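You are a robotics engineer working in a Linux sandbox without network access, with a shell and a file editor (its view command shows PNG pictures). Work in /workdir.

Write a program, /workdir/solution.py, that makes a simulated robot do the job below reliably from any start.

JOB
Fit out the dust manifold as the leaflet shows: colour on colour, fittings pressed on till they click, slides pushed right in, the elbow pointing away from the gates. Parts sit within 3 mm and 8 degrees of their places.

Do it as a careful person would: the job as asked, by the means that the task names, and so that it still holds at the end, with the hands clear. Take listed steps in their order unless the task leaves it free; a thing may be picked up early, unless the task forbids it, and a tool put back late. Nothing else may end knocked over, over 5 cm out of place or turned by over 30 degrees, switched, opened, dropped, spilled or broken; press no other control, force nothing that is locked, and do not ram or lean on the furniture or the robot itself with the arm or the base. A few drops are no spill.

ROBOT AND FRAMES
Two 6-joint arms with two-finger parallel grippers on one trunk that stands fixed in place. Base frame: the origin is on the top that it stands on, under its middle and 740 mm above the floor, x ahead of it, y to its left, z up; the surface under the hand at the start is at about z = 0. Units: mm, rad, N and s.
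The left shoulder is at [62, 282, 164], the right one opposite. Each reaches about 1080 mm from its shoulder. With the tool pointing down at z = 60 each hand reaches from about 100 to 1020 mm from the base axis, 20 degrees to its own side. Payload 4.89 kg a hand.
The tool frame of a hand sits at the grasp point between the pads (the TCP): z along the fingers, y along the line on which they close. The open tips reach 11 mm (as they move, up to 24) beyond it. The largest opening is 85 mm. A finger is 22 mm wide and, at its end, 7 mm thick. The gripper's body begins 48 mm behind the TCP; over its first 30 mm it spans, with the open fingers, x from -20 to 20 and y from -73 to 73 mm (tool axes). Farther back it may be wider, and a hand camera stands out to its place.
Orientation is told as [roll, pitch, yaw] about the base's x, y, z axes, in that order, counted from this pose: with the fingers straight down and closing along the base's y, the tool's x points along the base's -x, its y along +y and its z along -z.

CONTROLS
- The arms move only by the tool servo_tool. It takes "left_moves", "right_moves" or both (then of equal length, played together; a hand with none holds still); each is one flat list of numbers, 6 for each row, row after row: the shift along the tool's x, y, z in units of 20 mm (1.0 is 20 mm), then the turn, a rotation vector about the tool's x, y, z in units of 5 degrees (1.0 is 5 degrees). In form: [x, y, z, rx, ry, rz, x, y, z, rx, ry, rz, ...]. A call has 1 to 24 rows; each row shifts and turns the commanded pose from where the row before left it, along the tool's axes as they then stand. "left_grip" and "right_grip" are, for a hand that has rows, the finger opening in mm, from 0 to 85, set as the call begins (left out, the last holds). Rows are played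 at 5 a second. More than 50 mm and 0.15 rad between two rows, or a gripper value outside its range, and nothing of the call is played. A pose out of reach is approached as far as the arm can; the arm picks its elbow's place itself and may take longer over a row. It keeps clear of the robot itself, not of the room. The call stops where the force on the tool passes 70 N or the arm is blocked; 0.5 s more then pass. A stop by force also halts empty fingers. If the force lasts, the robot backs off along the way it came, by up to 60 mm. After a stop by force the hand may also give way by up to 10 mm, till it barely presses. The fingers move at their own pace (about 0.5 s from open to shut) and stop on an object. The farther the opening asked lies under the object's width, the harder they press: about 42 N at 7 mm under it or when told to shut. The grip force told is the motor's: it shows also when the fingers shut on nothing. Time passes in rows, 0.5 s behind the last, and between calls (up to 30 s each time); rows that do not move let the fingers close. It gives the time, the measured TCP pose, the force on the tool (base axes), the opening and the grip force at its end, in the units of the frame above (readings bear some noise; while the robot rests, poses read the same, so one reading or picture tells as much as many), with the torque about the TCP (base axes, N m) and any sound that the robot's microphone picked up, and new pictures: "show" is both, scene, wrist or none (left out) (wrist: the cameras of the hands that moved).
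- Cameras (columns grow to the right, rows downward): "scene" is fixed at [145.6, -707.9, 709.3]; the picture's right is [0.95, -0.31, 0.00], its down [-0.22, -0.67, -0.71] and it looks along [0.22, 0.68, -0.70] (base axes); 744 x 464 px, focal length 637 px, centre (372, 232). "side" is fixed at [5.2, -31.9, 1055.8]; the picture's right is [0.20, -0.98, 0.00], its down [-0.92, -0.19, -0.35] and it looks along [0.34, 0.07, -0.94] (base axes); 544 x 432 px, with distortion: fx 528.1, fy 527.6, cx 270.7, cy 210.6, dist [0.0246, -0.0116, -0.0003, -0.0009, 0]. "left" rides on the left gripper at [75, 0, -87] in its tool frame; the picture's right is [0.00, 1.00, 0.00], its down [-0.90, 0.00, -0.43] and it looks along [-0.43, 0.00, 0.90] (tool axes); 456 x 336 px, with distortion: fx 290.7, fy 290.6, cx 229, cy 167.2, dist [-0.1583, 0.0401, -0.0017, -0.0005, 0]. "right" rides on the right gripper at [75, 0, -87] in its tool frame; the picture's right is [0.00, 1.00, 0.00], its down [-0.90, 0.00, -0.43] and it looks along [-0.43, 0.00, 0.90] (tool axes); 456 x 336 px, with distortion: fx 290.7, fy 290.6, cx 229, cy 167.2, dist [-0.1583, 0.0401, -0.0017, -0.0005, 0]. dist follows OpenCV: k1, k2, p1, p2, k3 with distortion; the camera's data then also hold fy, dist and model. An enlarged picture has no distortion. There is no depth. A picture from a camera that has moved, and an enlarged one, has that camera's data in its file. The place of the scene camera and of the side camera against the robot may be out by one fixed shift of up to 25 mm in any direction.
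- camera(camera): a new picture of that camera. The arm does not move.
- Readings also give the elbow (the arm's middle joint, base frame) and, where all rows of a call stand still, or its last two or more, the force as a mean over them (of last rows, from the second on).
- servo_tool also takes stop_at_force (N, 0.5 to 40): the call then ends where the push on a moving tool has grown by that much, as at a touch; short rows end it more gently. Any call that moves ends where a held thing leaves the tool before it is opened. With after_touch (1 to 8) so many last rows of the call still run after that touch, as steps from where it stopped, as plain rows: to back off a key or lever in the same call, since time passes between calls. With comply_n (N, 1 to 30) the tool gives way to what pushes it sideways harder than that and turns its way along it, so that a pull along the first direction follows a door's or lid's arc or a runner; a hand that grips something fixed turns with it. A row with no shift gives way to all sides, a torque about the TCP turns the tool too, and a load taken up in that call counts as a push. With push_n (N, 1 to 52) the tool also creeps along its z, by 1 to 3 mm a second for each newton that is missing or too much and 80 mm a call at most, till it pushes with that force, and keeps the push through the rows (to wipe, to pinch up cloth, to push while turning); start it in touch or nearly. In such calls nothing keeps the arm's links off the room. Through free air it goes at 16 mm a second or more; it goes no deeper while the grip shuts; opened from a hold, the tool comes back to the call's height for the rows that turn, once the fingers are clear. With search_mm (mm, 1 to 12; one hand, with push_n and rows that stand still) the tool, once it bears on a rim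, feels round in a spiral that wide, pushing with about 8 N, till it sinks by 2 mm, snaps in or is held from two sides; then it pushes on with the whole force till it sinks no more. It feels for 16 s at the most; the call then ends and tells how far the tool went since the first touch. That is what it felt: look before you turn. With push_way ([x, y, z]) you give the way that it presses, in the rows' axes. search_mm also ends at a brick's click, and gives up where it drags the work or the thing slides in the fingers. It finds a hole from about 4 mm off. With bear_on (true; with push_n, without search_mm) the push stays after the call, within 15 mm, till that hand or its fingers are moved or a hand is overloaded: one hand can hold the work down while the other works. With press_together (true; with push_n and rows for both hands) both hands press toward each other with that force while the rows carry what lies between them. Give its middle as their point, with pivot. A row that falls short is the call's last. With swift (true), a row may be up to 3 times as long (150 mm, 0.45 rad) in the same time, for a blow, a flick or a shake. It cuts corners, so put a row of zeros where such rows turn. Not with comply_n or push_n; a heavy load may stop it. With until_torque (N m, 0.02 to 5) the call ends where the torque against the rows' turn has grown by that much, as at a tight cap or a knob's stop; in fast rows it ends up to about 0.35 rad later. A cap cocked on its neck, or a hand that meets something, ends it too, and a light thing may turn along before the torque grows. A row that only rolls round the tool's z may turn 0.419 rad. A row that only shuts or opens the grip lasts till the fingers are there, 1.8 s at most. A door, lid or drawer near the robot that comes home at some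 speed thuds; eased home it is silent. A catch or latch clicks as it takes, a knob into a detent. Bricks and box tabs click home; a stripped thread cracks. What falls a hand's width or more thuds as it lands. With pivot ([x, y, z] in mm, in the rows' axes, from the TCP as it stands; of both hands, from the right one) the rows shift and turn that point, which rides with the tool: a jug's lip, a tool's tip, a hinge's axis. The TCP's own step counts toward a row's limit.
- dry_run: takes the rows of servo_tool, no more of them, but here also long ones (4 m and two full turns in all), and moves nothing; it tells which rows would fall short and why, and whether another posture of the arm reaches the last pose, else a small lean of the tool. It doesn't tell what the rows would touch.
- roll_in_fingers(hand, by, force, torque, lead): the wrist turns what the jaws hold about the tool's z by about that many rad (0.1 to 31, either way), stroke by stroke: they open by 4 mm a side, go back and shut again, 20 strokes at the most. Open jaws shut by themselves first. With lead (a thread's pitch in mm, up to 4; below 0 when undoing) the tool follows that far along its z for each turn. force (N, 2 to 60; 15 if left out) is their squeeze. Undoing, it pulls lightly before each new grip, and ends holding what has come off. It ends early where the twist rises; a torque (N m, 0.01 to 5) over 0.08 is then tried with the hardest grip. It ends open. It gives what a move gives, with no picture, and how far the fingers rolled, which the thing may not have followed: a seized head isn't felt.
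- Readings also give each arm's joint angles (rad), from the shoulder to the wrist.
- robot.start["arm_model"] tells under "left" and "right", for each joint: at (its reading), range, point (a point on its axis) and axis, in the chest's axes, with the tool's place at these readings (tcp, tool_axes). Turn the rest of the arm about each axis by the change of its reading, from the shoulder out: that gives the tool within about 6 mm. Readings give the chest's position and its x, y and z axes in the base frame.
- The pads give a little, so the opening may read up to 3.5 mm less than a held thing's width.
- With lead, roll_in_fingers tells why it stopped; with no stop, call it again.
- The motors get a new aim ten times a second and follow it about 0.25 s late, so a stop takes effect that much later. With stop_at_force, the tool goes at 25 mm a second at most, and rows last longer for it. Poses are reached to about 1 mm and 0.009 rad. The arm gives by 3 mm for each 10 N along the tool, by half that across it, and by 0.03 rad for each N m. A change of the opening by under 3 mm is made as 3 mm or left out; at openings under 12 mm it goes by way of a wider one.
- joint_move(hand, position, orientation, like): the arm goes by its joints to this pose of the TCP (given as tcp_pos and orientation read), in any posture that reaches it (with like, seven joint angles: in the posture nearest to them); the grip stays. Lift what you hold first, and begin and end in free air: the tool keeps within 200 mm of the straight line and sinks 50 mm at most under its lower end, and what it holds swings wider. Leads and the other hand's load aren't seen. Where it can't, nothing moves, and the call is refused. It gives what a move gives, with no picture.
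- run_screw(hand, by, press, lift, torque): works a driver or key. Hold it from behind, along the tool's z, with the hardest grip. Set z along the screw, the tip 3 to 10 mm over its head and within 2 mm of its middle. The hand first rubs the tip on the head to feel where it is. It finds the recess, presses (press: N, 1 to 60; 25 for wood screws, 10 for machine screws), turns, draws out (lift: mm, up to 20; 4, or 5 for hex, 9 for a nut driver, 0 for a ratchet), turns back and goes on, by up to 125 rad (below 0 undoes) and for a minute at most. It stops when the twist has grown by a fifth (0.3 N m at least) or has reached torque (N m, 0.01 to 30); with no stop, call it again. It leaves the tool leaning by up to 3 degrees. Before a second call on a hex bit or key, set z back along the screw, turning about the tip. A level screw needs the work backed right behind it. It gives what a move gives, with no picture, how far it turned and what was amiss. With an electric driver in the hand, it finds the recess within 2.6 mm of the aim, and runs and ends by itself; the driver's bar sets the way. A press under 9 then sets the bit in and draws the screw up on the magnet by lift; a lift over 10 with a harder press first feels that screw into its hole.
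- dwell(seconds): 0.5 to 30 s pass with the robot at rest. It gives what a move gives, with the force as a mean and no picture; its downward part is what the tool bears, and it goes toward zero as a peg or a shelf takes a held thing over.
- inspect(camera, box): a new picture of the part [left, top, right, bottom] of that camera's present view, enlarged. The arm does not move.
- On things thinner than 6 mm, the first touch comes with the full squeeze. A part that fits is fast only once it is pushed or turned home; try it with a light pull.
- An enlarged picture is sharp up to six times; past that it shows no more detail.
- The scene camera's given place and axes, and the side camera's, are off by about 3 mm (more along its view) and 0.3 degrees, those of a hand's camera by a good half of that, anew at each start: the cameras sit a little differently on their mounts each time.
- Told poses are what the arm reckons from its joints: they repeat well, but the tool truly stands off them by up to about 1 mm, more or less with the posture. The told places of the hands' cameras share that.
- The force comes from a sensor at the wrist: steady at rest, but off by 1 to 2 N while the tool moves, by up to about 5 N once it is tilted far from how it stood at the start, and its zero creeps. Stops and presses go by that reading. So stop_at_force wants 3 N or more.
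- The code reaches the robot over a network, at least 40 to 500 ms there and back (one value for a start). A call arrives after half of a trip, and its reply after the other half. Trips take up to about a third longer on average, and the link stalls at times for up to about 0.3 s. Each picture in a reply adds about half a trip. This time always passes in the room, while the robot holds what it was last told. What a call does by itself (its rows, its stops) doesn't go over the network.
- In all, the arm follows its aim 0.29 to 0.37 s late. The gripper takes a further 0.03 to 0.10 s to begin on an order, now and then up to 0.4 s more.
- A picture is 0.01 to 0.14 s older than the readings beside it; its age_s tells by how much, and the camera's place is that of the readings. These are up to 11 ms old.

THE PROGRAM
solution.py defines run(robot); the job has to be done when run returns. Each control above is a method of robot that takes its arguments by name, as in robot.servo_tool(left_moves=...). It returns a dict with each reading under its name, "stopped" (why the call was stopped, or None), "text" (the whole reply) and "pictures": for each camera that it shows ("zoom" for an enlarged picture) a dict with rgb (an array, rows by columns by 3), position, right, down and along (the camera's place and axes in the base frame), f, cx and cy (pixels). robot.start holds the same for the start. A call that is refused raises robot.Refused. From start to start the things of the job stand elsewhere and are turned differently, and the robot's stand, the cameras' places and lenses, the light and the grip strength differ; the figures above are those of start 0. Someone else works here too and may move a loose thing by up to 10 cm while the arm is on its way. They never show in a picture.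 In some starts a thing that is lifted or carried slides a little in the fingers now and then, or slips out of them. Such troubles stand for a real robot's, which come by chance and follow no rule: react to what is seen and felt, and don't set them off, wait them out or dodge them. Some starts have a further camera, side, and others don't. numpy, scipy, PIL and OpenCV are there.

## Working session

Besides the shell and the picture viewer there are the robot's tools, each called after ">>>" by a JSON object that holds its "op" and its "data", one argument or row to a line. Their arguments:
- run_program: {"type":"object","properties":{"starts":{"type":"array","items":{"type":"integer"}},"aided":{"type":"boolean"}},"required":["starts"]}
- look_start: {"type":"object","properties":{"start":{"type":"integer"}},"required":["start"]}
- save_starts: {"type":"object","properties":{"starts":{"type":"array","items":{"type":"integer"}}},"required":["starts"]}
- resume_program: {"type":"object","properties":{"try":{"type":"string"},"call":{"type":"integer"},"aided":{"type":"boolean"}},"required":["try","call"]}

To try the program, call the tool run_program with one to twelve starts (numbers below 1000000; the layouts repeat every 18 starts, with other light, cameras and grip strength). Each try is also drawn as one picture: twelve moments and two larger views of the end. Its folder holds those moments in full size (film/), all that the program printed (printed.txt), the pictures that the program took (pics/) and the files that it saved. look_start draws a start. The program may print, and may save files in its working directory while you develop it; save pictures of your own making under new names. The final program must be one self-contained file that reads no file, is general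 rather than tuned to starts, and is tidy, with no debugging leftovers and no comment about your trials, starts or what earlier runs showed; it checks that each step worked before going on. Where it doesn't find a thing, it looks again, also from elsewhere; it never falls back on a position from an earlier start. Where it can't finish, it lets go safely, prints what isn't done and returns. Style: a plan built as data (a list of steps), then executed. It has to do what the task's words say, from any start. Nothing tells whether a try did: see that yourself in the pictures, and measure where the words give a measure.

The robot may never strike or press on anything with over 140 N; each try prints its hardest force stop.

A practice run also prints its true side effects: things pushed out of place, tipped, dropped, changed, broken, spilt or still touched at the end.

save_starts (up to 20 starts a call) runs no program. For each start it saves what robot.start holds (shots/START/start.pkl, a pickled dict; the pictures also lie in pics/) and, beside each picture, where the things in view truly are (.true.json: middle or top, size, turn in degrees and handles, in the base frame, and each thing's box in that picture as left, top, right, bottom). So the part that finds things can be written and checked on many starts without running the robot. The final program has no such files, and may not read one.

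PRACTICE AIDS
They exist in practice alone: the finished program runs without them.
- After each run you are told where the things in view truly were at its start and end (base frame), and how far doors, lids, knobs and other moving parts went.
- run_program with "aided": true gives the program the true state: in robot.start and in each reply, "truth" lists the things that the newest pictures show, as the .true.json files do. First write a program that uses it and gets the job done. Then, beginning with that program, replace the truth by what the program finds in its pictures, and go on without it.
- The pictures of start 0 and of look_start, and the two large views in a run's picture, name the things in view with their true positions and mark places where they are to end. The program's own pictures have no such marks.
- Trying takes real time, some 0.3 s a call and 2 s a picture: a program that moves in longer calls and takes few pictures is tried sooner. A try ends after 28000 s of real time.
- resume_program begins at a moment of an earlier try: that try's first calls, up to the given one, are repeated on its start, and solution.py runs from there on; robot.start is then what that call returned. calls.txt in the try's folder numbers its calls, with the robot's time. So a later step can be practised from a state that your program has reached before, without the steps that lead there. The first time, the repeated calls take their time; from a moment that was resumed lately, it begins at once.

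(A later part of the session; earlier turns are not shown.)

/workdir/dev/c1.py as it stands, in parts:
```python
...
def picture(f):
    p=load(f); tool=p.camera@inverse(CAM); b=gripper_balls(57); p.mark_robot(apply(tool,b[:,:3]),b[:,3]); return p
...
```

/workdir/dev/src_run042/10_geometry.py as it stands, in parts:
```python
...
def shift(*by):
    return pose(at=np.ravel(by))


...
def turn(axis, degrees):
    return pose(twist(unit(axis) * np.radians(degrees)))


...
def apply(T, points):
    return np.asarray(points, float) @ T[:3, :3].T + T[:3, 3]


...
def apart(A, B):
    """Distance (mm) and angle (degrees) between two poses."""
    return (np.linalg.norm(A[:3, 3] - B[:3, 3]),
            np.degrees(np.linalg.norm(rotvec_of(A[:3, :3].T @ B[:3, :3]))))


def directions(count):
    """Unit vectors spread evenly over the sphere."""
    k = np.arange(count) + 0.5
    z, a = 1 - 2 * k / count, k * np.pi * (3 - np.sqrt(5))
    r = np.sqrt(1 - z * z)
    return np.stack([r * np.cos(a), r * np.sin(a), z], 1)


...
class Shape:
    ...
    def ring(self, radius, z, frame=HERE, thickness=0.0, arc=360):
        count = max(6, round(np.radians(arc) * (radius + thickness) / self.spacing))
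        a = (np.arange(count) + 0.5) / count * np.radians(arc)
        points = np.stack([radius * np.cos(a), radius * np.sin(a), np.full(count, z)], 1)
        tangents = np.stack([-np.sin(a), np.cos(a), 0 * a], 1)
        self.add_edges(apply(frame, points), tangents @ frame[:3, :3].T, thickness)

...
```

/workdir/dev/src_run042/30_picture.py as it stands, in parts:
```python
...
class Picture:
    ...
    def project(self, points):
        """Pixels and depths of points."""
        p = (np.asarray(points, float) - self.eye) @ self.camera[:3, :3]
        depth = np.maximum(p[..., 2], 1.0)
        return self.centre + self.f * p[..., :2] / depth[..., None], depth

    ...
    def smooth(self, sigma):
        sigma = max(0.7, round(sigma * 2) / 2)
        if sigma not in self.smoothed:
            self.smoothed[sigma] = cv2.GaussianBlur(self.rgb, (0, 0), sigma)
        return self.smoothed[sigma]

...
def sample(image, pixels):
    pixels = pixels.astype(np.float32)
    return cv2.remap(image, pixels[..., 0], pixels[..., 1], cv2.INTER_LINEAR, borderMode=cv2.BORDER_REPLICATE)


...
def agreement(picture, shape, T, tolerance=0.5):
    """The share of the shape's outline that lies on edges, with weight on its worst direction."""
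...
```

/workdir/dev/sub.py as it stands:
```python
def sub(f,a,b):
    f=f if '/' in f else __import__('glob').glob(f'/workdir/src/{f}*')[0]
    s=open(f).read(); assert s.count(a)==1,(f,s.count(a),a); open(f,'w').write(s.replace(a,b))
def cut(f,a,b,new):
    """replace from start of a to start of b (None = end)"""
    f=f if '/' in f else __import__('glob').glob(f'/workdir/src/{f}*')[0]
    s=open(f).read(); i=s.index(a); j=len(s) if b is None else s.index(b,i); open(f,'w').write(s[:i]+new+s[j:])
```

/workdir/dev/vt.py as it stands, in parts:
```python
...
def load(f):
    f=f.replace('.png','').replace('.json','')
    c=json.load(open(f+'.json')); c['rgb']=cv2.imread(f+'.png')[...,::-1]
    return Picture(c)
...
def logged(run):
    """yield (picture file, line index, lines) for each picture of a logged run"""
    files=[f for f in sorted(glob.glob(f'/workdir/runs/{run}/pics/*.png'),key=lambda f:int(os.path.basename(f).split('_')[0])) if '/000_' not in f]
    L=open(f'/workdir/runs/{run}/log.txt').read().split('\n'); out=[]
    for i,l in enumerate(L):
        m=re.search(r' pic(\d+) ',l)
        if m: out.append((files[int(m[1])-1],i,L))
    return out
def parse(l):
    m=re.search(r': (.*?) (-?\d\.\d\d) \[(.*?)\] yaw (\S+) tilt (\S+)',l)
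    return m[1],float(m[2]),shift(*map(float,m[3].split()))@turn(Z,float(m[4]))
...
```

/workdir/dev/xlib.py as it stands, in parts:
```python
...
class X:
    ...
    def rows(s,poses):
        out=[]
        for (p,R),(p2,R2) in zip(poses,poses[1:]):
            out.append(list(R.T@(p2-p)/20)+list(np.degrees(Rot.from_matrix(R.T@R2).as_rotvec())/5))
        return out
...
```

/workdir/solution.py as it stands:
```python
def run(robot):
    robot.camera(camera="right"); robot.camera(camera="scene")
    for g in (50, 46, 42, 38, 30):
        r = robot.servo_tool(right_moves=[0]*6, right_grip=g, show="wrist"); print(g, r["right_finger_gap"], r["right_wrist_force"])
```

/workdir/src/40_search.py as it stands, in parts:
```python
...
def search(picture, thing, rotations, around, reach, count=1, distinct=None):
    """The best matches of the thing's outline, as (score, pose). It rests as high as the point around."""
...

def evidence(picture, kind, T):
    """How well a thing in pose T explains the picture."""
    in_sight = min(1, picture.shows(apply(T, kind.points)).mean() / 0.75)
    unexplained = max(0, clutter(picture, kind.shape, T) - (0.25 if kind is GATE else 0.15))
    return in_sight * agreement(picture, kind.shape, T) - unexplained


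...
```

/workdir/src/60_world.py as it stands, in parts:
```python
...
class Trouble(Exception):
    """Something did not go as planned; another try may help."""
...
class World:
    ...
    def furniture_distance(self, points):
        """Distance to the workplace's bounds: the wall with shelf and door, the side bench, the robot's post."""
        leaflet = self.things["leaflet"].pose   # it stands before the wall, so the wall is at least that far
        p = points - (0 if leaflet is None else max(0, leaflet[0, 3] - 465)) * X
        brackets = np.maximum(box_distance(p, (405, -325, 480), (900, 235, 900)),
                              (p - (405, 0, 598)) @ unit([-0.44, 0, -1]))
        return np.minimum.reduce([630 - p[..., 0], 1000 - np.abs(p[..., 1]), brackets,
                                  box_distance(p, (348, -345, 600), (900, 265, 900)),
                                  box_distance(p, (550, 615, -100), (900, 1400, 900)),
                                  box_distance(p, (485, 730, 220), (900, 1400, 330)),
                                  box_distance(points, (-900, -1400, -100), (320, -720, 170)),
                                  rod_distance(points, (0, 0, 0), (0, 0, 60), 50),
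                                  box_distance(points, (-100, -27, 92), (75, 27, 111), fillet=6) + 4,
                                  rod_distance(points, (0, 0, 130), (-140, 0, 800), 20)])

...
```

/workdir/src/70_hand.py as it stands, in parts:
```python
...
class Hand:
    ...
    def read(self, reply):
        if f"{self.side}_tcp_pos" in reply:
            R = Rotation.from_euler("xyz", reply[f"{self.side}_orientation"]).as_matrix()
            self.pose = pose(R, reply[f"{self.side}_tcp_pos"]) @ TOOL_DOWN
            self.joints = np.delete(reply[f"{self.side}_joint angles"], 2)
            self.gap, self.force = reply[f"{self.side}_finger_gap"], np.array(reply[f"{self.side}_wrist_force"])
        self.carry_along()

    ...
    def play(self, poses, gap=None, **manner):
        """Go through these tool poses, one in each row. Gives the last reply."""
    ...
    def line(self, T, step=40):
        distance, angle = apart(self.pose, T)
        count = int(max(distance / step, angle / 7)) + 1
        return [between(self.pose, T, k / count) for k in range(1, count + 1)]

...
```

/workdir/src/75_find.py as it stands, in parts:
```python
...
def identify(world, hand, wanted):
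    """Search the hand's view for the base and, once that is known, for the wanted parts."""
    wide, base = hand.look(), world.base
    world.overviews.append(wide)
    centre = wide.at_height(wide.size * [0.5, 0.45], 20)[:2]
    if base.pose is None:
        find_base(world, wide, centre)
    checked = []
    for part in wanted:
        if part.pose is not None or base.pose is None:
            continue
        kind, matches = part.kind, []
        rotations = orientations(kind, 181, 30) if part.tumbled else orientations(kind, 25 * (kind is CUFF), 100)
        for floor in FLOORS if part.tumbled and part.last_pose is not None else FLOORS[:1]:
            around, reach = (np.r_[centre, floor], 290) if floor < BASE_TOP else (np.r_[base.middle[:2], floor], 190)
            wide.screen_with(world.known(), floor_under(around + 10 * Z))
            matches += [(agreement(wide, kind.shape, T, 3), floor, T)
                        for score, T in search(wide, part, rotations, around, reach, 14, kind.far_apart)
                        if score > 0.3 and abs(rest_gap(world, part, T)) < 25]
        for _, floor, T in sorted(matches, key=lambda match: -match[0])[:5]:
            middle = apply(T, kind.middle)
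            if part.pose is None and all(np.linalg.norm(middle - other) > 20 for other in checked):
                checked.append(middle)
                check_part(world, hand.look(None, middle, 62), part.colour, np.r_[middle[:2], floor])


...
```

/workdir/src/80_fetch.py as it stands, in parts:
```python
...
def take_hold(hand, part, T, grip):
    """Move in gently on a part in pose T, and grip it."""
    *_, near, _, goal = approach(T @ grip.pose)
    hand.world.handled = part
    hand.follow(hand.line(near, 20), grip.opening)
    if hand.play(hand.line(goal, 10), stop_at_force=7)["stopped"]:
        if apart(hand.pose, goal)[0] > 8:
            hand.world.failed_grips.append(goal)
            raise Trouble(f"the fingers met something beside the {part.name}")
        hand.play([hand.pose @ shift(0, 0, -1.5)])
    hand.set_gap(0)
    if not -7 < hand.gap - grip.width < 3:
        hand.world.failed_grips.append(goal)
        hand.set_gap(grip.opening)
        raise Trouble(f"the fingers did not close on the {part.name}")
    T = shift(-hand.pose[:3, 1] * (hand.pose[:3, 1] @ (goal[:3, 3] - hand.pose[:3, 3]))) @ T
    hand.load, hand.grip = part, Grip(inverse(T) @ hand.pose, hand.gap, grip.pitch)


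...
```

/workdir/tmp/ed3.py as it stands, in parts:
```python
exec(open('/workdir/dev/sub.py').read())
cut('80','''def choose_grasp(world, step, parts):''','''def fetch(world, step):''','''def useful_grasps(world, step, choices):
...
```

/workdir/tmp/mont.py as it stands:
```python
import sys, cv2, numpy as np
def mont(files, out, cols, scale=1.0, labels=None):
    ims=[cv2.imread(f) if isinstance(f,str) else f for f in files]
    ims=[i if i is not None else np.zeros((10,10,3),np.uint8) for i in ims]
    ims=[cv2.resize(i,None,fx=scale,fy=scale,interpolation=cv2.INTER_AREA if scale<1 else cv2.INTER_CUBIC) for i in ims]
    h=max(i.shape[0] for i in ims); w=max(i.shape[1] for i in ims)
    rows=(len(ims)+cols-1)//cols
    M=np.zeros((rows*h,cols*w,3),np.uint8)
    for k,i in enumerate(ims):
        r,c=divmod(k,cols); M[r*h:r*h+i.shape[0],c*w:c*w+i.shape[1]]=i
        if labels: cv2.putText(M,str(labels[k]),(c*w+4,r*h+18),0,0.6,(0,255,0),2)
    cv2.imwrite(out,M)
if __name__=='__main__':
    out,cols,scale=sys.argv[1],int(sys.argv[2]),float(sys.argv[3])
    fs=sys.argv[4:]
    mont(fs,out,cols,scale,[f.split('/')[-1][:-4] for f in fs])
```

View /workdir/tmp/a.png

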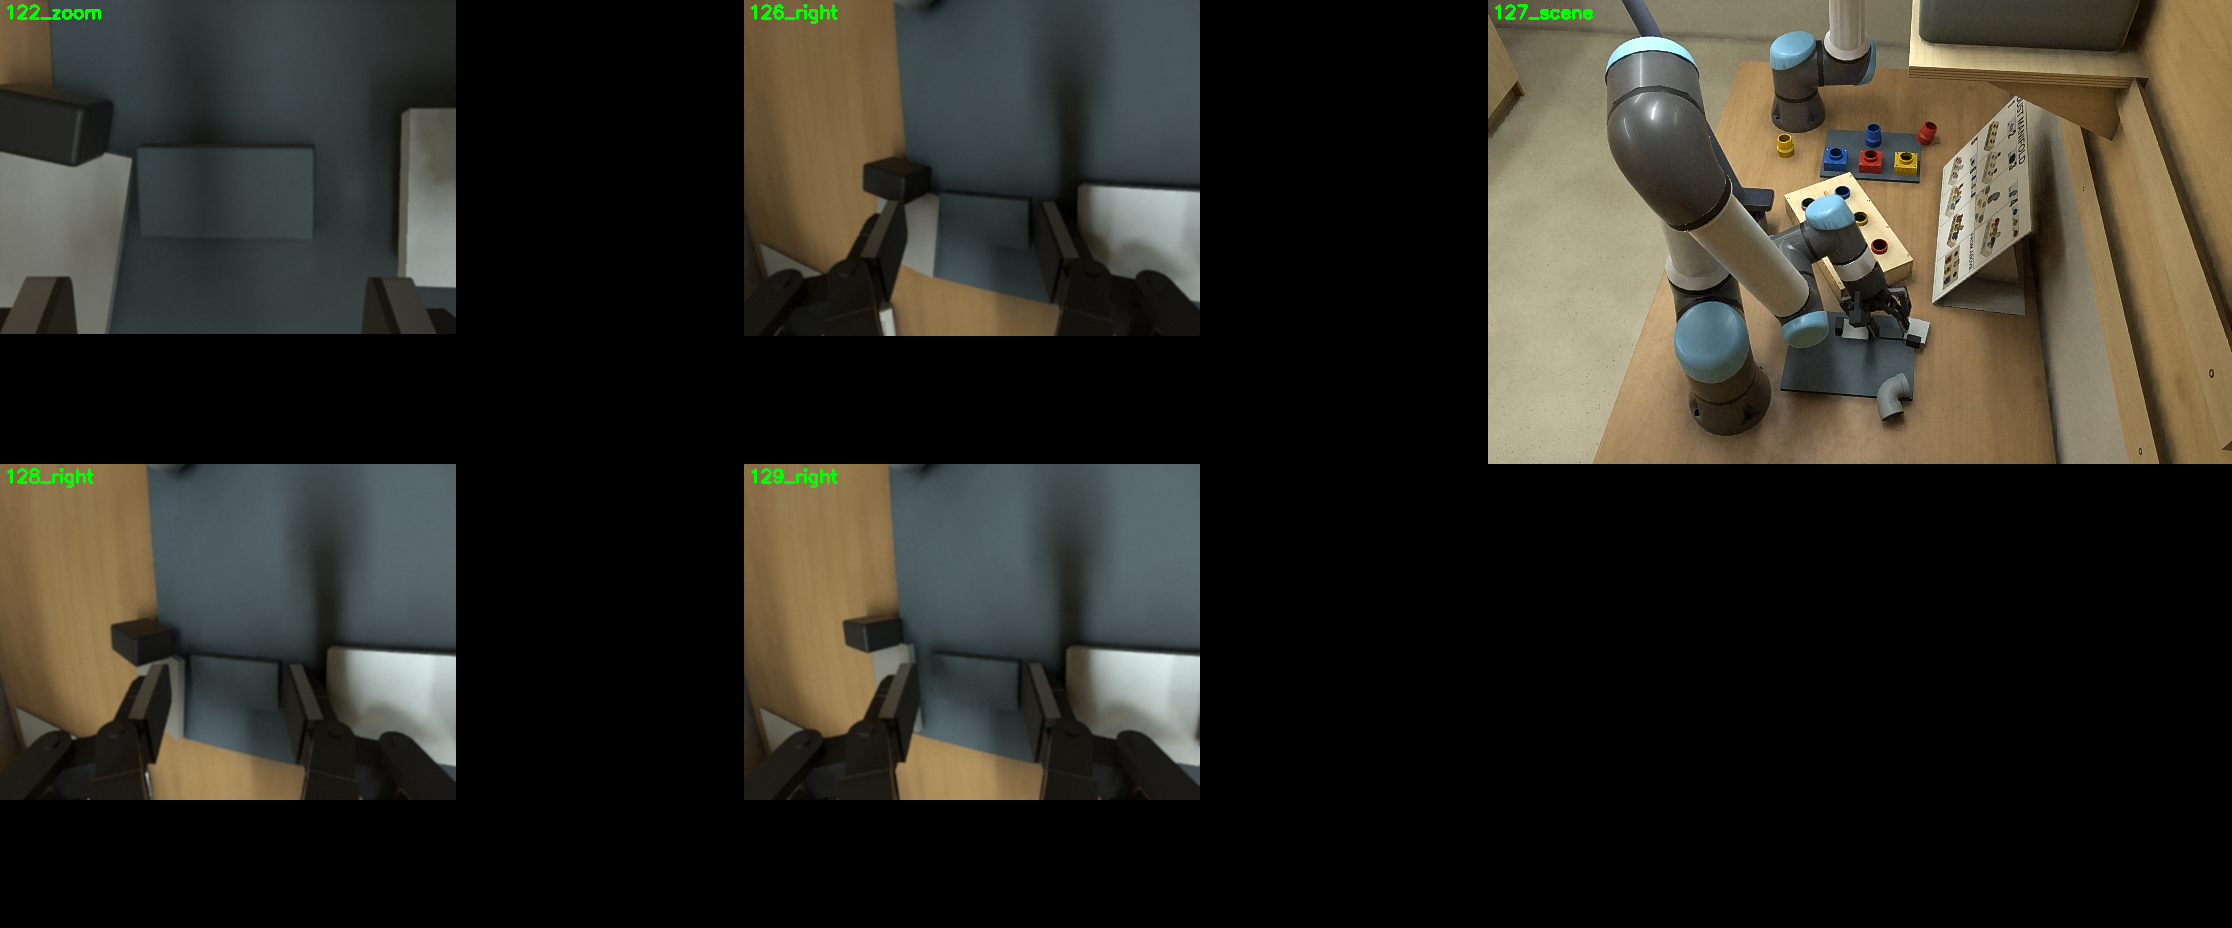

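```bash
cd /workdir && export OMP_NUM_THREADS=1 OPENBLAS_NUM_THREADS=1; cat > dev/f6.py <<'E'
import sys; sys.path.insert(0,'/workdir/dev')
from vt import *
def stats(p,T):
    px,d=p.project(apply(T,CAP.points)); per=p.f/np.median(d)
    m=np.zeros(p.rgb.shape[:2],np.uint8); cv2.fillConvexPoly(m,cv2.convexHull(np.int32(px+.5)),1)
    dist=cv2.distanceTransform(1-m,cv2.DIST_L2,3)/per
    g=p.rgb.mean(2); ring=(dist>2)&(dist<12)
    if m.sum()<50 or ring.sum()<50: return None
    return np.median(g[m>0]),np.median(g[ring]),np.percentile(g[m>0],25),np.percentile(g[ring],75)
w=type('W',(),{})()
out=[]
for d in sorted(glob.glob('/workdir/runs/04[24]_*')+glob.glob('/workdir/runs/02[37]_*')+glob.glob('/workdir/runs/019_*')):
    run=os.path.basename(d)
    if not os.path.exists(d+'/log.txt'): continue
    try: P=logged(run)
    except Exception: continue
    for f,i,L in P:
        nx=[l for l in L[i+1:i+4] if 'recognise: cap' in l and '[' in l]
        if not nx or 'pic' in L[i+1]: continue
        try: nm,sc,T=parse(nx[0])
        except Exception: continue
        if sc<0.47: continue
        tilt=float(re.search(r'tilt (\S+)',nx[0])[1]); p=load(f)
        if tilt>20:
            best=max((fit(p,CAP.shape,shift(T[:3,3])@turn(Z,a)@turn(X,tilt),(3,2,1)) for a in range(0,360,20)),key=lambda U:agreement(p,CAP.shape,U)); T=best
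        s=stats(p,T)
        if s: out.append((s[0]/s[1],s[2]/s[3],run,os.path.basename(f),sc,tilt,T[:3,3].round(),np.round(s)))
out.sort(key=lambda o:o[0]); print(len(out),np.percentile([o[0] for o in out if o[5]<20],[5,50,90,99,100]).round(2))
for o in out[-42:]: print(round(o[0],2),round(o[1],2),*o[2:])
E
python3 dev/f6.py
```

```text
364 [0.43 0.56 0.71 0.9  0.92]
1.1 1.05 044_start225 089_zoom.png 0.62 92.0 [ 265. -321.   21.] [96. 87. 95. 91.]
1.1 0.85 044_start222 122_zoom.png 0.51 82.7 [ 351. -277.   30.] [60. 54. 51. 61.]
1.11 0.95 044_start216 352_zoom.png 0.63 92.5 [ 300. -232.   21.] [84. 76. 79. 84.]
1.11 1.01 044_start228 295_zoom.png 0.5 77.6 [ 426. -264.   18.] [73. 66. 72. 71.]
1.11 0.9 044_start226 442_zoom.png 0.56 89.8 [ 349. -252.   27.] [61. 55. 55. 61.]
1.11 0.99 044_start225 253_zoom.png 0.59 87.9 [ 244. -296.   26.] [91. 82. 89. 90.]
1.11 0.9 044_start226 441_zoom.png 0.55 89.8 [ 349. -252.   27.] [60. 54. 53. 59.]
1.11 1.02 044_start225 238_zoom.png 0.54 75.3 [ 244. -295.   26.] [89. 80. 88. 86.]
1.12 1.04 044_start228 344_zoom.png 0.61 77.8 [ 339. -268.   22.] [80. 71. 78. 75.]
1.12 0.95 044_start225 250_zoom.png 0.49 91.8 [ 245. -317.   19.] [54. 48. 52. 55.]
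1.13 0.99 044_start219 394_zoom.png 0.56 89.8 [ 237. -314.   22.] [92. 82. 90. 91.]
1.13 0.93 044_start225 205_zoom.png 0.61 93.4 [ 244. -318.   18.] [68. 60. 64. 69.]
1.13 1.03 044_start225 234_zoom.png 0.61 72.8 [ 242. -295.   26.] [82. 73. 81. 78.]
1.13 1.0 044_start226 541_zoom.png 0.55 98.3 [ 355. -274.   31.] [52. 46. 51. 51.]
1.13 1.01 044_start224 152_zoom.png 0.61 74.7 [ 348. -242.   23.] [89. 79. 86. 85.]
1.13 1.08 044_start228 219_zoom.png 0.49 99.7 [ 425. -261.   28.] [77. 68. 76. 71.]
1.13 1.0 044_start226 538_zoom.png 0.57 98.3 [ 354. -274.   31.] [54. 48. 52. 52.]
1.13 0.95 044_start225 144_zoom.png 0.49 77.6 [ 255. -291.   23.] [73. 65. 68. 72.]
1.14 1.07 044_start221 361_zoom.png 0.49 102.1 [ 365. -276.   22.] [84. 74. 83. 78.]
1.14 0.79 044_start225 213_zoom.png 0.56 89.6 [ 247. -299.   19.] [84. 74. 72. 92.]
1.14 0.97 044_start226 515_zoom.png 0.52 69.6 [ 176. -251.   24.] [54. 47. 52. 53.]
1.14 1.08 044_start228 196_zoom.png 0.49 99.8 [ 424. -261.   28.] [70. 61. 69. 64.]
1.15 1.04 044_start221 404_zoom.png 0.58 79.1 [ 365. -252.   23.] [79. 69. 77. 74.]
1.15 1.05 044_start225 246_zoom.png 0.64 89.7 [ 244. -320.   27.] [91. 79. 88. 84.]
1.16 0.96 044_start225 157_zoom.png 0.55 91.2 [ 263. -294.   22.] [85. 74. 79. 83.]
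1.16 1.03 044_start221 104_zoom.png 0.6 100.1 [ 364. -274.   29.] [79. 68. 77. 75.]
1.17 1.06 044_start225 191_zoom.png 0.56 76.3 [ 240. -293.   19.] [77. 65. 75. 71.]
1.23 1.02 042_start217 454_zoom.png 0.59 79.1 [ 263. -238.   17.] [61. 49. 57. 55.]
1.26 1.0 044_start228 172_zoom.png 0.56 99.8 [ 340. -264.   29.] [75. 60. 70. 70.]
1.27 0.99 044_start228 245_zoom.png 0.55 99.7 [ 340. -264.   28.] [67. 53. 62. 62.]
1.47 1.07 044_start216 409_zoom.png 0.5 97.0 [  54. -237.   38.] [208. 141. 203. 189.]
1.48 0.73 042_start222 665_zoom.png 0.49 95.0 [ 303. -265.   10.] [90. 61. 73. 99.]
1.53 0.95 044_start228 321_zoom.png 0.57 92.7 [ 377. -194.   24.] [120.  79.  99. 103.]
1.62 1.02 044_start221 358_zoom.png 0.62 91.4 [ 434. -170.   19.] [200. 123. 195. 191.]
1.66 0.99 044_start228 318_zoom.png 0.58 111.8 [ 359. -173.   11.] [203. 122. 198. 200.]
1.7 1.01 044_start225 173_zoom.png 0.53 104.5 [ 305. -205.   25.] [177. 104. 172. 171.]
1.74 0.99 044_start228 280_zoom.png 0.55 94.1 [ 377. -203.   29.] [169.  97. 164. 166.]
1.78 1.0 042_start222 389_zoom.png 0.47 128.1 [ 304. -265.   23.] [136.  76. 134. 133.]
1.89 1.09 042_start217 683_zoom.png 0.48 91.4 [ 357. -281.   29.] [145.  77. 127. 116.]
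1.92 0.94 044_start228 266_zoom.png 0.53 94.1 [ 377. -205.   31.] [119.  62. 116. 124.]
2.06 0.89 044_start219 330_zoom.png 0.47 92.8 [ 401. -287.   14.] [124.  60. 113. 127.]
2.19 0.97 042_start220 404_zoom.png 0.59 115.9 [ 503. -364.   20.] [153.  70. 150. 155.]
```

```bash
cd /workdir && export OMP_NUM_THREADS=1 OPENBLAS_NUM_THREADS=1; sed -i 's/^for o in out\[-42:\]: print.*/pickle.dump(out,open("\/workdir\/tmp\/dark.pkl","wb"))/' dev/f6.py; python3 dev/f6.py; python3 - <<'E'
import pickle,numpy as np
out=pickle.load(open('/workdir/tmp/dark.pkl','rb'))
sel=[o for o in out if .76<o[0]<1.07]
for o in sel: print(round(o[0],2),round(o[1],2),o[2],o[3],o[4],o[5],o[6])
open('/workdir/tmp/files.txt','w').write(' '.join(f'/workdir/runs/{o[2]}/pics/{o[3]}' for o in sel[:24]))
E
python3 tmp/mont.py tmp/a.png 6 0.6 $(cat tmp/files.txt)
```

```text
364 [0.43 0.56 0.71 0.9  0.92]
0.79 0.66 019_start34 040_zoom.png 0.74 4.8 [ 270. -342.    4.]
0.8 0.68 042_start223 037_zoom.png 0.71 7.5 [ 188. -278.    0.]
0.81 0.66 027_start79 037_zoom.png 0.72 10.1 [ 190. -277.    1.]
0.82 0.59 044_start218 106_zoom.png 0.69 164.3 [ 276. -372.   23.]
0.83 0.56 044_start222 098_zoom.png 0.84 0.7 [ 189. -355.   12.]
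0.83 0.6 044_start226 101_zoom.png 0.84 1.0 [ 189. -355.   11.]
0.83 0.58 042_start218 075_zoom.png 0.85 0.7 [ 187. -354.   12.]
0.83 0.58 044_start218 077_zoom.png 0.86 0.7 [ 187. -353.   12.]
0.84 0.59 044_start224 079_zoom.png 0.85 1.0 [ 187. -354.   12.]
0.85 0.73 019_start29 043_zoom.png 0.7 2.2 [ 288. -305.    6.]
0.88 0.7 027_start39 064_zoom.png 0.68 4.0 [ 339. -358.    9.]
0.9 0.37 042_start223 071_zoom.png 0.83 4.6 [ 191. -274.   12.]
0.9 0.77 044_start224 121_zoom.png 0.5 75.1 [ 350. -278.   24.]
0.91 0.56 044_start221 066_zoom.png 0.51 7.9 [ 306. -203.   11.]
0.91 0.72 042_start217 348_zoom.png 0.5 96.1 [388. 174.  27.]
0.91 0.56 027_start41 022_zoom.png 0.59 9.8 [ 307. -207.    8.]
0.92 0.58 042_start221 065_zoom.png 0.56 9.1 [ 307. -205.    9.]
1.0 0.84 044_start224 108_zoom.png 0.47 76.1 [ 352. -247.   37.]
1.0 0.84 044_start224 236_zoom.png 0.62 90.6 [ 352. -269.   30.]
1.02 0.85 044_start224 214_zoom.png 0.64 88.5 [ 353. -265.   25.]
1.04 0.9 044_start218 431_zoom.png 0.58 97.0 [ 180. -285.   31.]
1.04 0.93 044_start225 148_zoom.png 0.55 83.3 [ 261. -320.   23.]
1.04 0.79 044_start224 220_zoom.png 0.58 91.0 [ 352. -268.   18.]
1.04 0.74 044_start224 216_zoom.png 0.55 87.2 [ 353. -265.   18.]
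1.05 0.88 044_start224 203_zoom.png 0.63 90.5 [ 353. -265.   25.]
1.05 0.84 044_start224 239_zoom.png 0.56 88.3 [ 350. -249.   17.]
1.06 0.98 044_start226 438_zoom.png 0.55 89.8 [ 180. -253.   36.]
1.06 0.96 044_start224 168_zoom.png 0.59 93.3 [ 352. -267.   29.]
1.07 1.02 044_start216 365_zoom.png 0.61 76.0 [ 308. -235.   21.]
1.07 0.88 044_start228 252_zoom.png 0.53 73.9 [ 339. -270.   20.]
```

View /workdir/tmp/a.png

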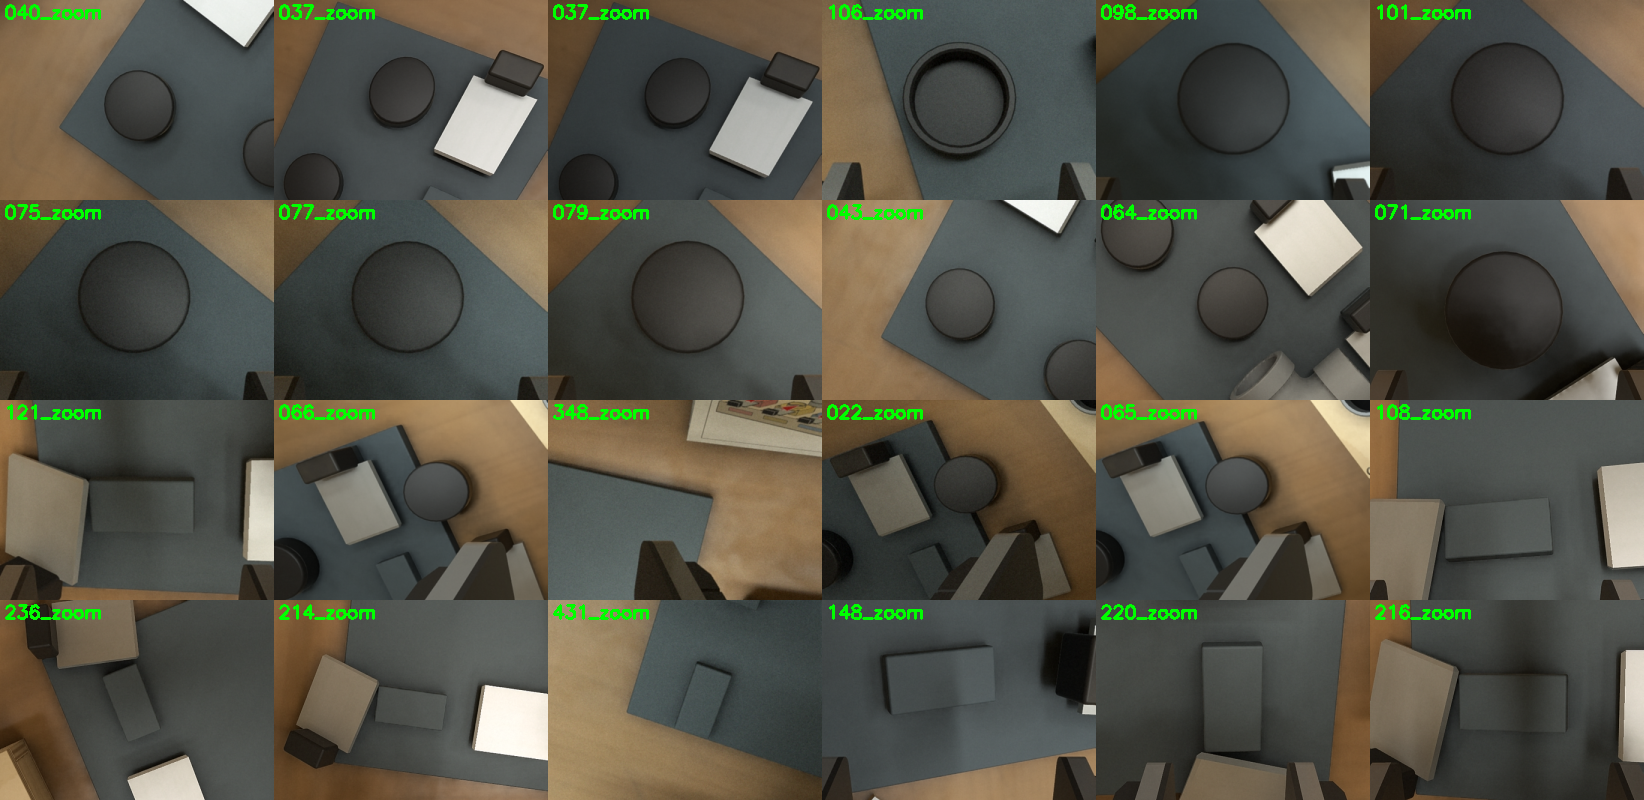

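```bash
cd /workdir && export OMP_NUM_THREADS=1 OPENBLAS_NUM_THREADS=1; python3 - <<'E'
exec(open('/workdir/dev/sub.py').read())
sub('40','''def evidence(picture, kind, T):''','''def pallor(picture, kind, T):
    """How much a match is too pale for a cap. One on its side has the outline of any block, but it is black."""
    if kind is not CAP or abs(T[2, 2]) > 0.75:
        return 0.0
    inner, outer = (np.median(sample(picture.smooth(1), picture.project(apply(T, kind.middle + points[None]))[0]))
                    for points in (8 * directions(30), 38 * directions(60)))
    return 2 * max(0, inner / (outer + 1) - 0.75)


def evidence(picture, kind, T):''')
sub('40','''    return in_sight * agreement(picture, kind.shape, T) - unexplained
''','''    return in_sight * agreement(picture, kind.shape, T) - unexplained - pallor(picture, kind, T)
''')
sub('75','''[(agreement(wide, kind.shape, T, 3), floor, T)''','''[(agreement(wide, kind.shape, T, 3) - pallor(wide, kind, T), floor, T)''')
sub('60','''[630 - p[..., 0], 1000''','''[np.interp(p[..., 2], [230, 260], [647, 630]) - p[..., 0], 1000''')
sub('80','''    if hand.play(hand.line(goal, 10), stop_at_force=7)["stopped"]:
        if apart(hand.pose, goal)[0] > 8:
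            hand.world.failed_grips.append(goal)
            raise Trouble(f"the fingers met something beside the {part.name}")
        hand.play([hand.pose @ shift(0, 0, -1.5)])
''','''    touched = hand.play(hand.line(goal, 10), stop_at_force=7)["stopped"]
    if apart(hand.pose, goal)[0] > 8:
        hand.world.failed_grips.append(goal)
        raise Trouble(f"the fingers stopped short of the {part.name}")
    if touched:
        hand.play([hand.pose @ shift(0, 0, -1.5)])
''')
E
sed -n 86,101p src/60_world.py
cat > dev/f7.py <<'E'
import sys; sys.path.insert(0,'/workdir/dev')
from vt import *
out=pickle.load(open('/workdir/tmp/dark.pkl','rb')); rows=[]
for o in out:
    if 41<o[5]<139:
        p=load(f'/workdir/runs/{o[2]}/pics/{o[3]}')
        T=max((fit(p,CAP.shape,shift(o[6])@turn(Z,a)@turn(X,o[5]),(3,2,1)) for a in range(0,360,20)),key=lambda U:agreement(p,CAP.shape,U))
        rows.append((round(float(pallor(p,CAP,T)),2),round(float(o[0]),2),round(float(evidence(p,CAP,T)),2),o[2][:3]+o[2][9:],o[3][:3],o[6][:2].tolist()))
print(len(rows))
for r in sorted(rows):
    if r[0]<0.3 or r[2]>0.35: print(r)
E
python3 dev/f7.py
```

```text
    def furniture_distance(self, points):
        """Distance to the workplace's bounds: the wall with shelf and door, the side bench, the robot's post."""
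        leaflet = self.things["leaflet"].pose   # it stands before the wall, so the wall is at least that far
        p = points - (0 if leaflet is None else max(0, leaflet[0, 3] - 465)) * X
        brackets = np.maximum(box_distance(p, (405, -325, 480), (900, 235, 900)),
                              (p - (405, 0, 598)) @ unit([-0.44, 0, -1]))
        return np.minimum.reduce([np.interp(p[..., 2], [230, 260], [647, 630]) - p[..., 0], 1000 - np.abs(p[..., 1]), brackets,
                                  box_distance(p, (348, -345, 600), (900, 265, 900)),
                                  box_distance(p, (550, 615, -100), (900, 1400, 900)),
                                  box_distance(p, (485, 730, 220), (900, 1400, 330)),
                                  box_distance(points, (-900, -1400, -100), (320, -720, 170)),
                                  rod_distance(points, (0, 0, 0), (0, 0, 60), 50),
                                  box_distance(points, (-100, -27, 92), (75, 27, 111), fillet=6) + 4,
                                  rod_distance(points, (0, 0, 130), (-140, 0, 800), 20)])

    def things_distance(self, points, without=(), within=100):
104
(0.0, 0.31, 0.64, '044219', '102', [364.0, -344.0])
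(0.0, 0.32, 0.75, '042218', '202', [250.0, -323.0])
(0.0, 0.38, 0.64, '044222', '231', [624.0, -592.0])
(0.0, 0.38, 0.7, '044219', '074', [365.0, -344.0])
(0.0, 0.39, 0.64, '044222', '286', [624.0, -592.0])
(0.0, 0.39, 0.65, '044222', '177', [625.0, -592.0])
(0.0, 0.39, 0.65, '044222', '338', [625.0, -591.0])
(0.0, 0.39, 0.65, '044222', '390', [624.0, -592.0])
(0.0, 0.4, 0.57, '042218', '200', [248.0, -322.0])
(0.0, 0.4, 0.63, '042218', '148', [245.0, -325.0])
(0.0, 0.42, 0.6, '042218', '173', [250.0, -323.0])
(0.0, 0.43, 0.6, '044222', '179', [624.0, -587.0])
(0.0, 0.43, 0.61, '044222', '234', [624.0, -587.0])
(0.0, 0.44, 0.61, '044222', '340', [624.0, -587.0])
(0.0, 0.44, 0.61, '044222', '392', [624.0, -587.0])
(0.0, 0.45, 0.61, '044222', '288', [625.0, -587.0])
(0.0, 0.45, 0.62, '042218', '071', [250.0, -324.0])
(0.0, 0.45, 0.67, '044221', '154', [356.0, -315.0])
(0.0, 0.46, 0.53, '042218', '150', [250.0, -323.0])
(0.0, 0.48, 0.76, '044222', '185', [619.0, -570.0])
(0.0, 0.48, 0.77, '044222', '346', [619.0, -570.0])
(0.0, 0.48, 0.77, '044222', '398', [620.0, -570.0])
(0.0, 0.48, 0.78, '044222', '239', [620.0, -570.0])
(0.0, 0.49, 0.78, '044222', '293', [620.0, -570.0])
(0.0, 0.51, 0.63, '042218', '190', [266.0, -321.0])
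(0.0, 0.53, 0.58, '042218', '182', [249.0, -325.0])
(0.0, 0.66, 0.25, '042217', '792', [153.0, -219.0])
(0.0, 0.75, 0.62, '042220', '088', [259.0, -224.0])
(0.15, 0.9, 0.45, '044224', '121', [350.0, -278.0])
(0.2, 1.04, 0.48, '044224', '216', [353.0, -265.0])
```

```bash
cd /workdir; awk 'length>120 {print FILENAME": "FNR": "length}' src/*.py; grep -n "def furniture_distance" -A32 src/60_world.py; cat dev/build.sh; wc -l src/*.py
```

```text
src/60_world.py: 92: 127
86:    def furniture_distance(self, points):
87-        """Distance to the workplace's bounds: the wall with shelf and door, the side bench, the robot's post."""
88-        leaflet = self.things["leaflet"].pose   # it stands before the wall, so the wall is at least that far
89-        p = points - (0 if leaflet is None else max(0, leaflet[0, 3] - 465)) * X
90-        brackets = np.maximum(box_distance(p, (405, -325, 480), (900, 235, 900)),
91-                              (p - (405, 0, 598)) @ unit([-0.44, 0, -1]))
92-        return np.minimum.reduce([np.interp(p[..., 2], [230, 260], [647, 630]) - p[..., 0], 1000 - np.abs(p[..., 1]), brackets,
93-                                  box_distance(p, (348, -345, 600), (900, 265, 900)),
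94-                                  box_distance(p, (550, 615, -100), (900, 1400, 900)),
95-                                  box_distance(p, (485, 730, 220), (900, 1400, 330)),
96-                                  box_distance(points, (-900, -1400, -100), (320, -720, 170)),
97-                                  rod_distance(points, (0, 0, 0), (0, 0, 60), 50),
98-                                  box_distance(points, (-100, -27, 92), (75, 27, 111), fillet=6) + 4,
99-                                  rod_distance(points, (0, 0, 130), (-140, 0, 800), 20)])
100-
101-    def things_distance(self, points, without=(), within=100):
102-        """Distance to the table and to the things on it; exact only up to within."""
103-        nearest = points[..., 2].copy()
104-        for thing in self.known(without):
105-            near = np.sum((points - thing.middle) ** 2, -1) < (thing.kind.radius + within) ** 2
106-            if near.any():
107-                nearest[near] = np.minimum(nearest[near], thing.distance(points[near]))
108-        if self.things["leaflet"].pose is None and self.things["leaflet"] not in without:
109-            nearest = np.minimum(nearest, unseen_leaflet_distance(points))
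110-        return nearest
111-
112-    def clearance(self, hand, Q, gap, held=None, others=None, other_gap=None, without=()):
113-        """The room to spare (mm) in each posture Q, with one row for each posture of the other arm.
114-
115-        held is the load's kind and its pose in the tool frame.
116-        """
117-        arm, gripper = hand.arm, gripper_balls(gap)
118-        T, links = arm.chain(Q)
#!/bin/bash
# build.sh            -> final program
# build.sh dev/x.py   -> src pieces + experiment appended (may override run)
cd /workdir; cat src/*.py "$@" > solution.py; python3 -c "import ast;ast.parse(open('solution.py').read())" && wc -l solution.py
    15 src/00_head.py
   216 src/10_geometry.py
   221 src/20_parts.py
   170 src/30_picture.py
   174 src/40_search.py
    91 src/50_arm.py
   197 src/60_world.py
   209 src/70_hand.py
   191 src/75_find.py
   250 src/80_fetch.py
   232 src/85_fit.py
   120 src/90_job.py
  2086 total
```

```bash
cd /workdir; cat src/00_head.py; cat src/90_job.py
```

```text
"""Fit out the dust manifold: caps, elbow, gates, slides and cuffs, in the leaflet's order.

The hand cameras find each thing by its colour, then by fitting its shape to the edges in an
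enlarged picture. Ball models of both arms choose the hand, the grip and the way through the air.
A held part and its place are measured from one camera pose, so the camera's errors cancel.
Each step is checked by sound, feel and sight, and is tried again if it did not work.
"""
import itertools
from dataclasses import dataclass, field, replace

import cv2
import numpy as np
from scipy.sparse.csgraph import dijkstra
from scipy.spatial.distance import cdist
from scipy.spatial.transform import Rotation


# ======================================================================================
# The job
# ======================================================================================

def all_things():
    things = [Thing("base", BASE, "any"), Thing("leaflet", LEAFLET, "any")]
    things += [Thing(f"{colour} gate", GATE, colour) for colour in COLOURS]
    things += [Thing(f"{colour} cuff", CUFF, colour) for colour in COLOURS]
    things += [Thing("elbow", ELBOW, "grey", tumbled=True)]
    things += [Thing(f"slide {k}", SLIDE, "grey") for k in (1, 2, 3)]
    return things + [Thing(f"cap {k}", CAP, "grey") for k in (1, 2)]


def make_plan(colours):
    """The leaflet's steps, for the colours of the front spigots from left to right."""
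    left, middle, right = (shift(x, BACK_ROW, BASE_TOP) for x in SPIGOT_X)
    plan = [Step("left cap", CAP, "grey", "base", left),
            Step("right cap", CAP, "grey", "base", right),
            Step("elbow", ELBOW, "grey", "base", middle)]
    plan += [Step(f"{colour} gate", GATE, colour, "base", shift(x, FRONT_ROW, BASE_TOP))
             for colour, x in zip(colours, SPIGOT_X)]
    plan += [Step(f"{colour} gate's slide", SLIDE, "grey", f"{colour} gate", shift(0, -29.7, 16.3))
             for colour in colours]
    plan += [Step(f"{colour} cuff", CUFF, colour, f"{colour} gate", shift(0, 0, 27)) for colour in colours]
    return plan


def draw_back(world):
    """Take both hands a little off the wall, down under the shelf's height, and then right back."""
    for hand in world.hands:
        start = hand.pose
        back, down = max(0, start[0, 3] - 400), max(0, start[2, 3] - 288)
        for by in ((min(back, 30), 0, 0), (min(back, 30), 0, down), (back, 0, down)):
            goal = shift(np.negative(by)) @ start
            if apart(hand.pose, goal)[0] > 3:
                hand.follow(hand.line(goal))


def survey(world):
    """Find everything, and check the cameras against the base."""
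    if world.things["leaflet"].pose is None:
        draw_back(world)
        find_leaflet(world)
    find(world, [world.base])
    for hand in world.hands:
        calibrate(world, hand)
    find(world, world.things.values())


def carry_out(world, step):
    """Do what is left to do of a step, and make sure that its part is home."""
    leeway = 6.5 if step.done else 5   # degrees; a part that has passed once is judged less strictly
    step.done, host = False, world.things[step.host]
    if step.part and step.part.host is not host:
        step.part = None
    find(world, world.things.values())
    hand = None if step.part else put_in_place(world, step)
    for _ in range(3):
        check_place(world, step, hand, leeway)
        proud = [thing for thing in (host, step.part) if thing.proud]
        if not proud:
            step.done = True
            return
        hand = press_home(world, proud[0])
    raise Trouble(f"the {step.part.name} does not go home")


def stand_down(world):
    """Set down what is still held, and take both arms away from the work."""
    for hand in world.hands:
        if hand.load:
            put_down(world, hand)
    for hand in sorted(world.hands, key=lambda hand: np.abs(hand.joints - hand.rests).max(1).min(), reverse=True):
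        hand.travel(hand.rests[0])


def recover(world, start_afresh):
    """After trouble: note what has been dropped, get the hands clear, and maybe set a load down."""
    world.call("dwell", seconds=1.5)
    for hand in world.hands:
        if hand.has_dropped:
            part, hand.load = hand.load, None
            world.lose(part)
    for hand in sorted(world.hands, key=lambda hand: hand.load is not None):
        if hand.pose[2, 3] < 170 or world.clearance(hand, hand.joints, hand.gap, hand.held).min() < FREE_AIR:
            goal = shift(60 * (Z if hand.load else -hand.pose[:3, 2])) @ hand.pose
            if hand.options([[goal]], hand.gap, hand.held, rests=[hand.other.joints], least=0):
                hand.play(hand.line(goal, 12), stop_at_force=15)
        if hand.load and start_afresh:
            put_down(world, hand)


def persist(world, name, action, *arguments):
    """Do something, trying again when it goes wrong."""
    for tries in range(12):
        try:
            if tries:
                recover(world, start_afresh=tries % 2 == 0)
            return action(world, *arguments)
        except Trouble as trouble:
            print(f"{name}: {trouble}")
    raise Stuck(f"gave up on the {name}")


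def run(robot):
    world, plan = World(robot, all_things()), []
    try:
        persist(world, "survey", survey)
        plan = make_plan(world.spigot_colours)
        for step in plan + plan:   # the second round sees that all is still in place
            persist(world, step.name, carry_out, step)
    except Stuck as stuck:
        left = [step.name for step in plan if not step.done] if plan else ["all of the job"]
        print(f"Stopped, {stuck}. Not done: {', '.join(left)}.")
    try:
        persist(world, "way to the rest", stand_down)
    except Stuck as stuck:
        print(f"Stopped, {stuck}.")
```

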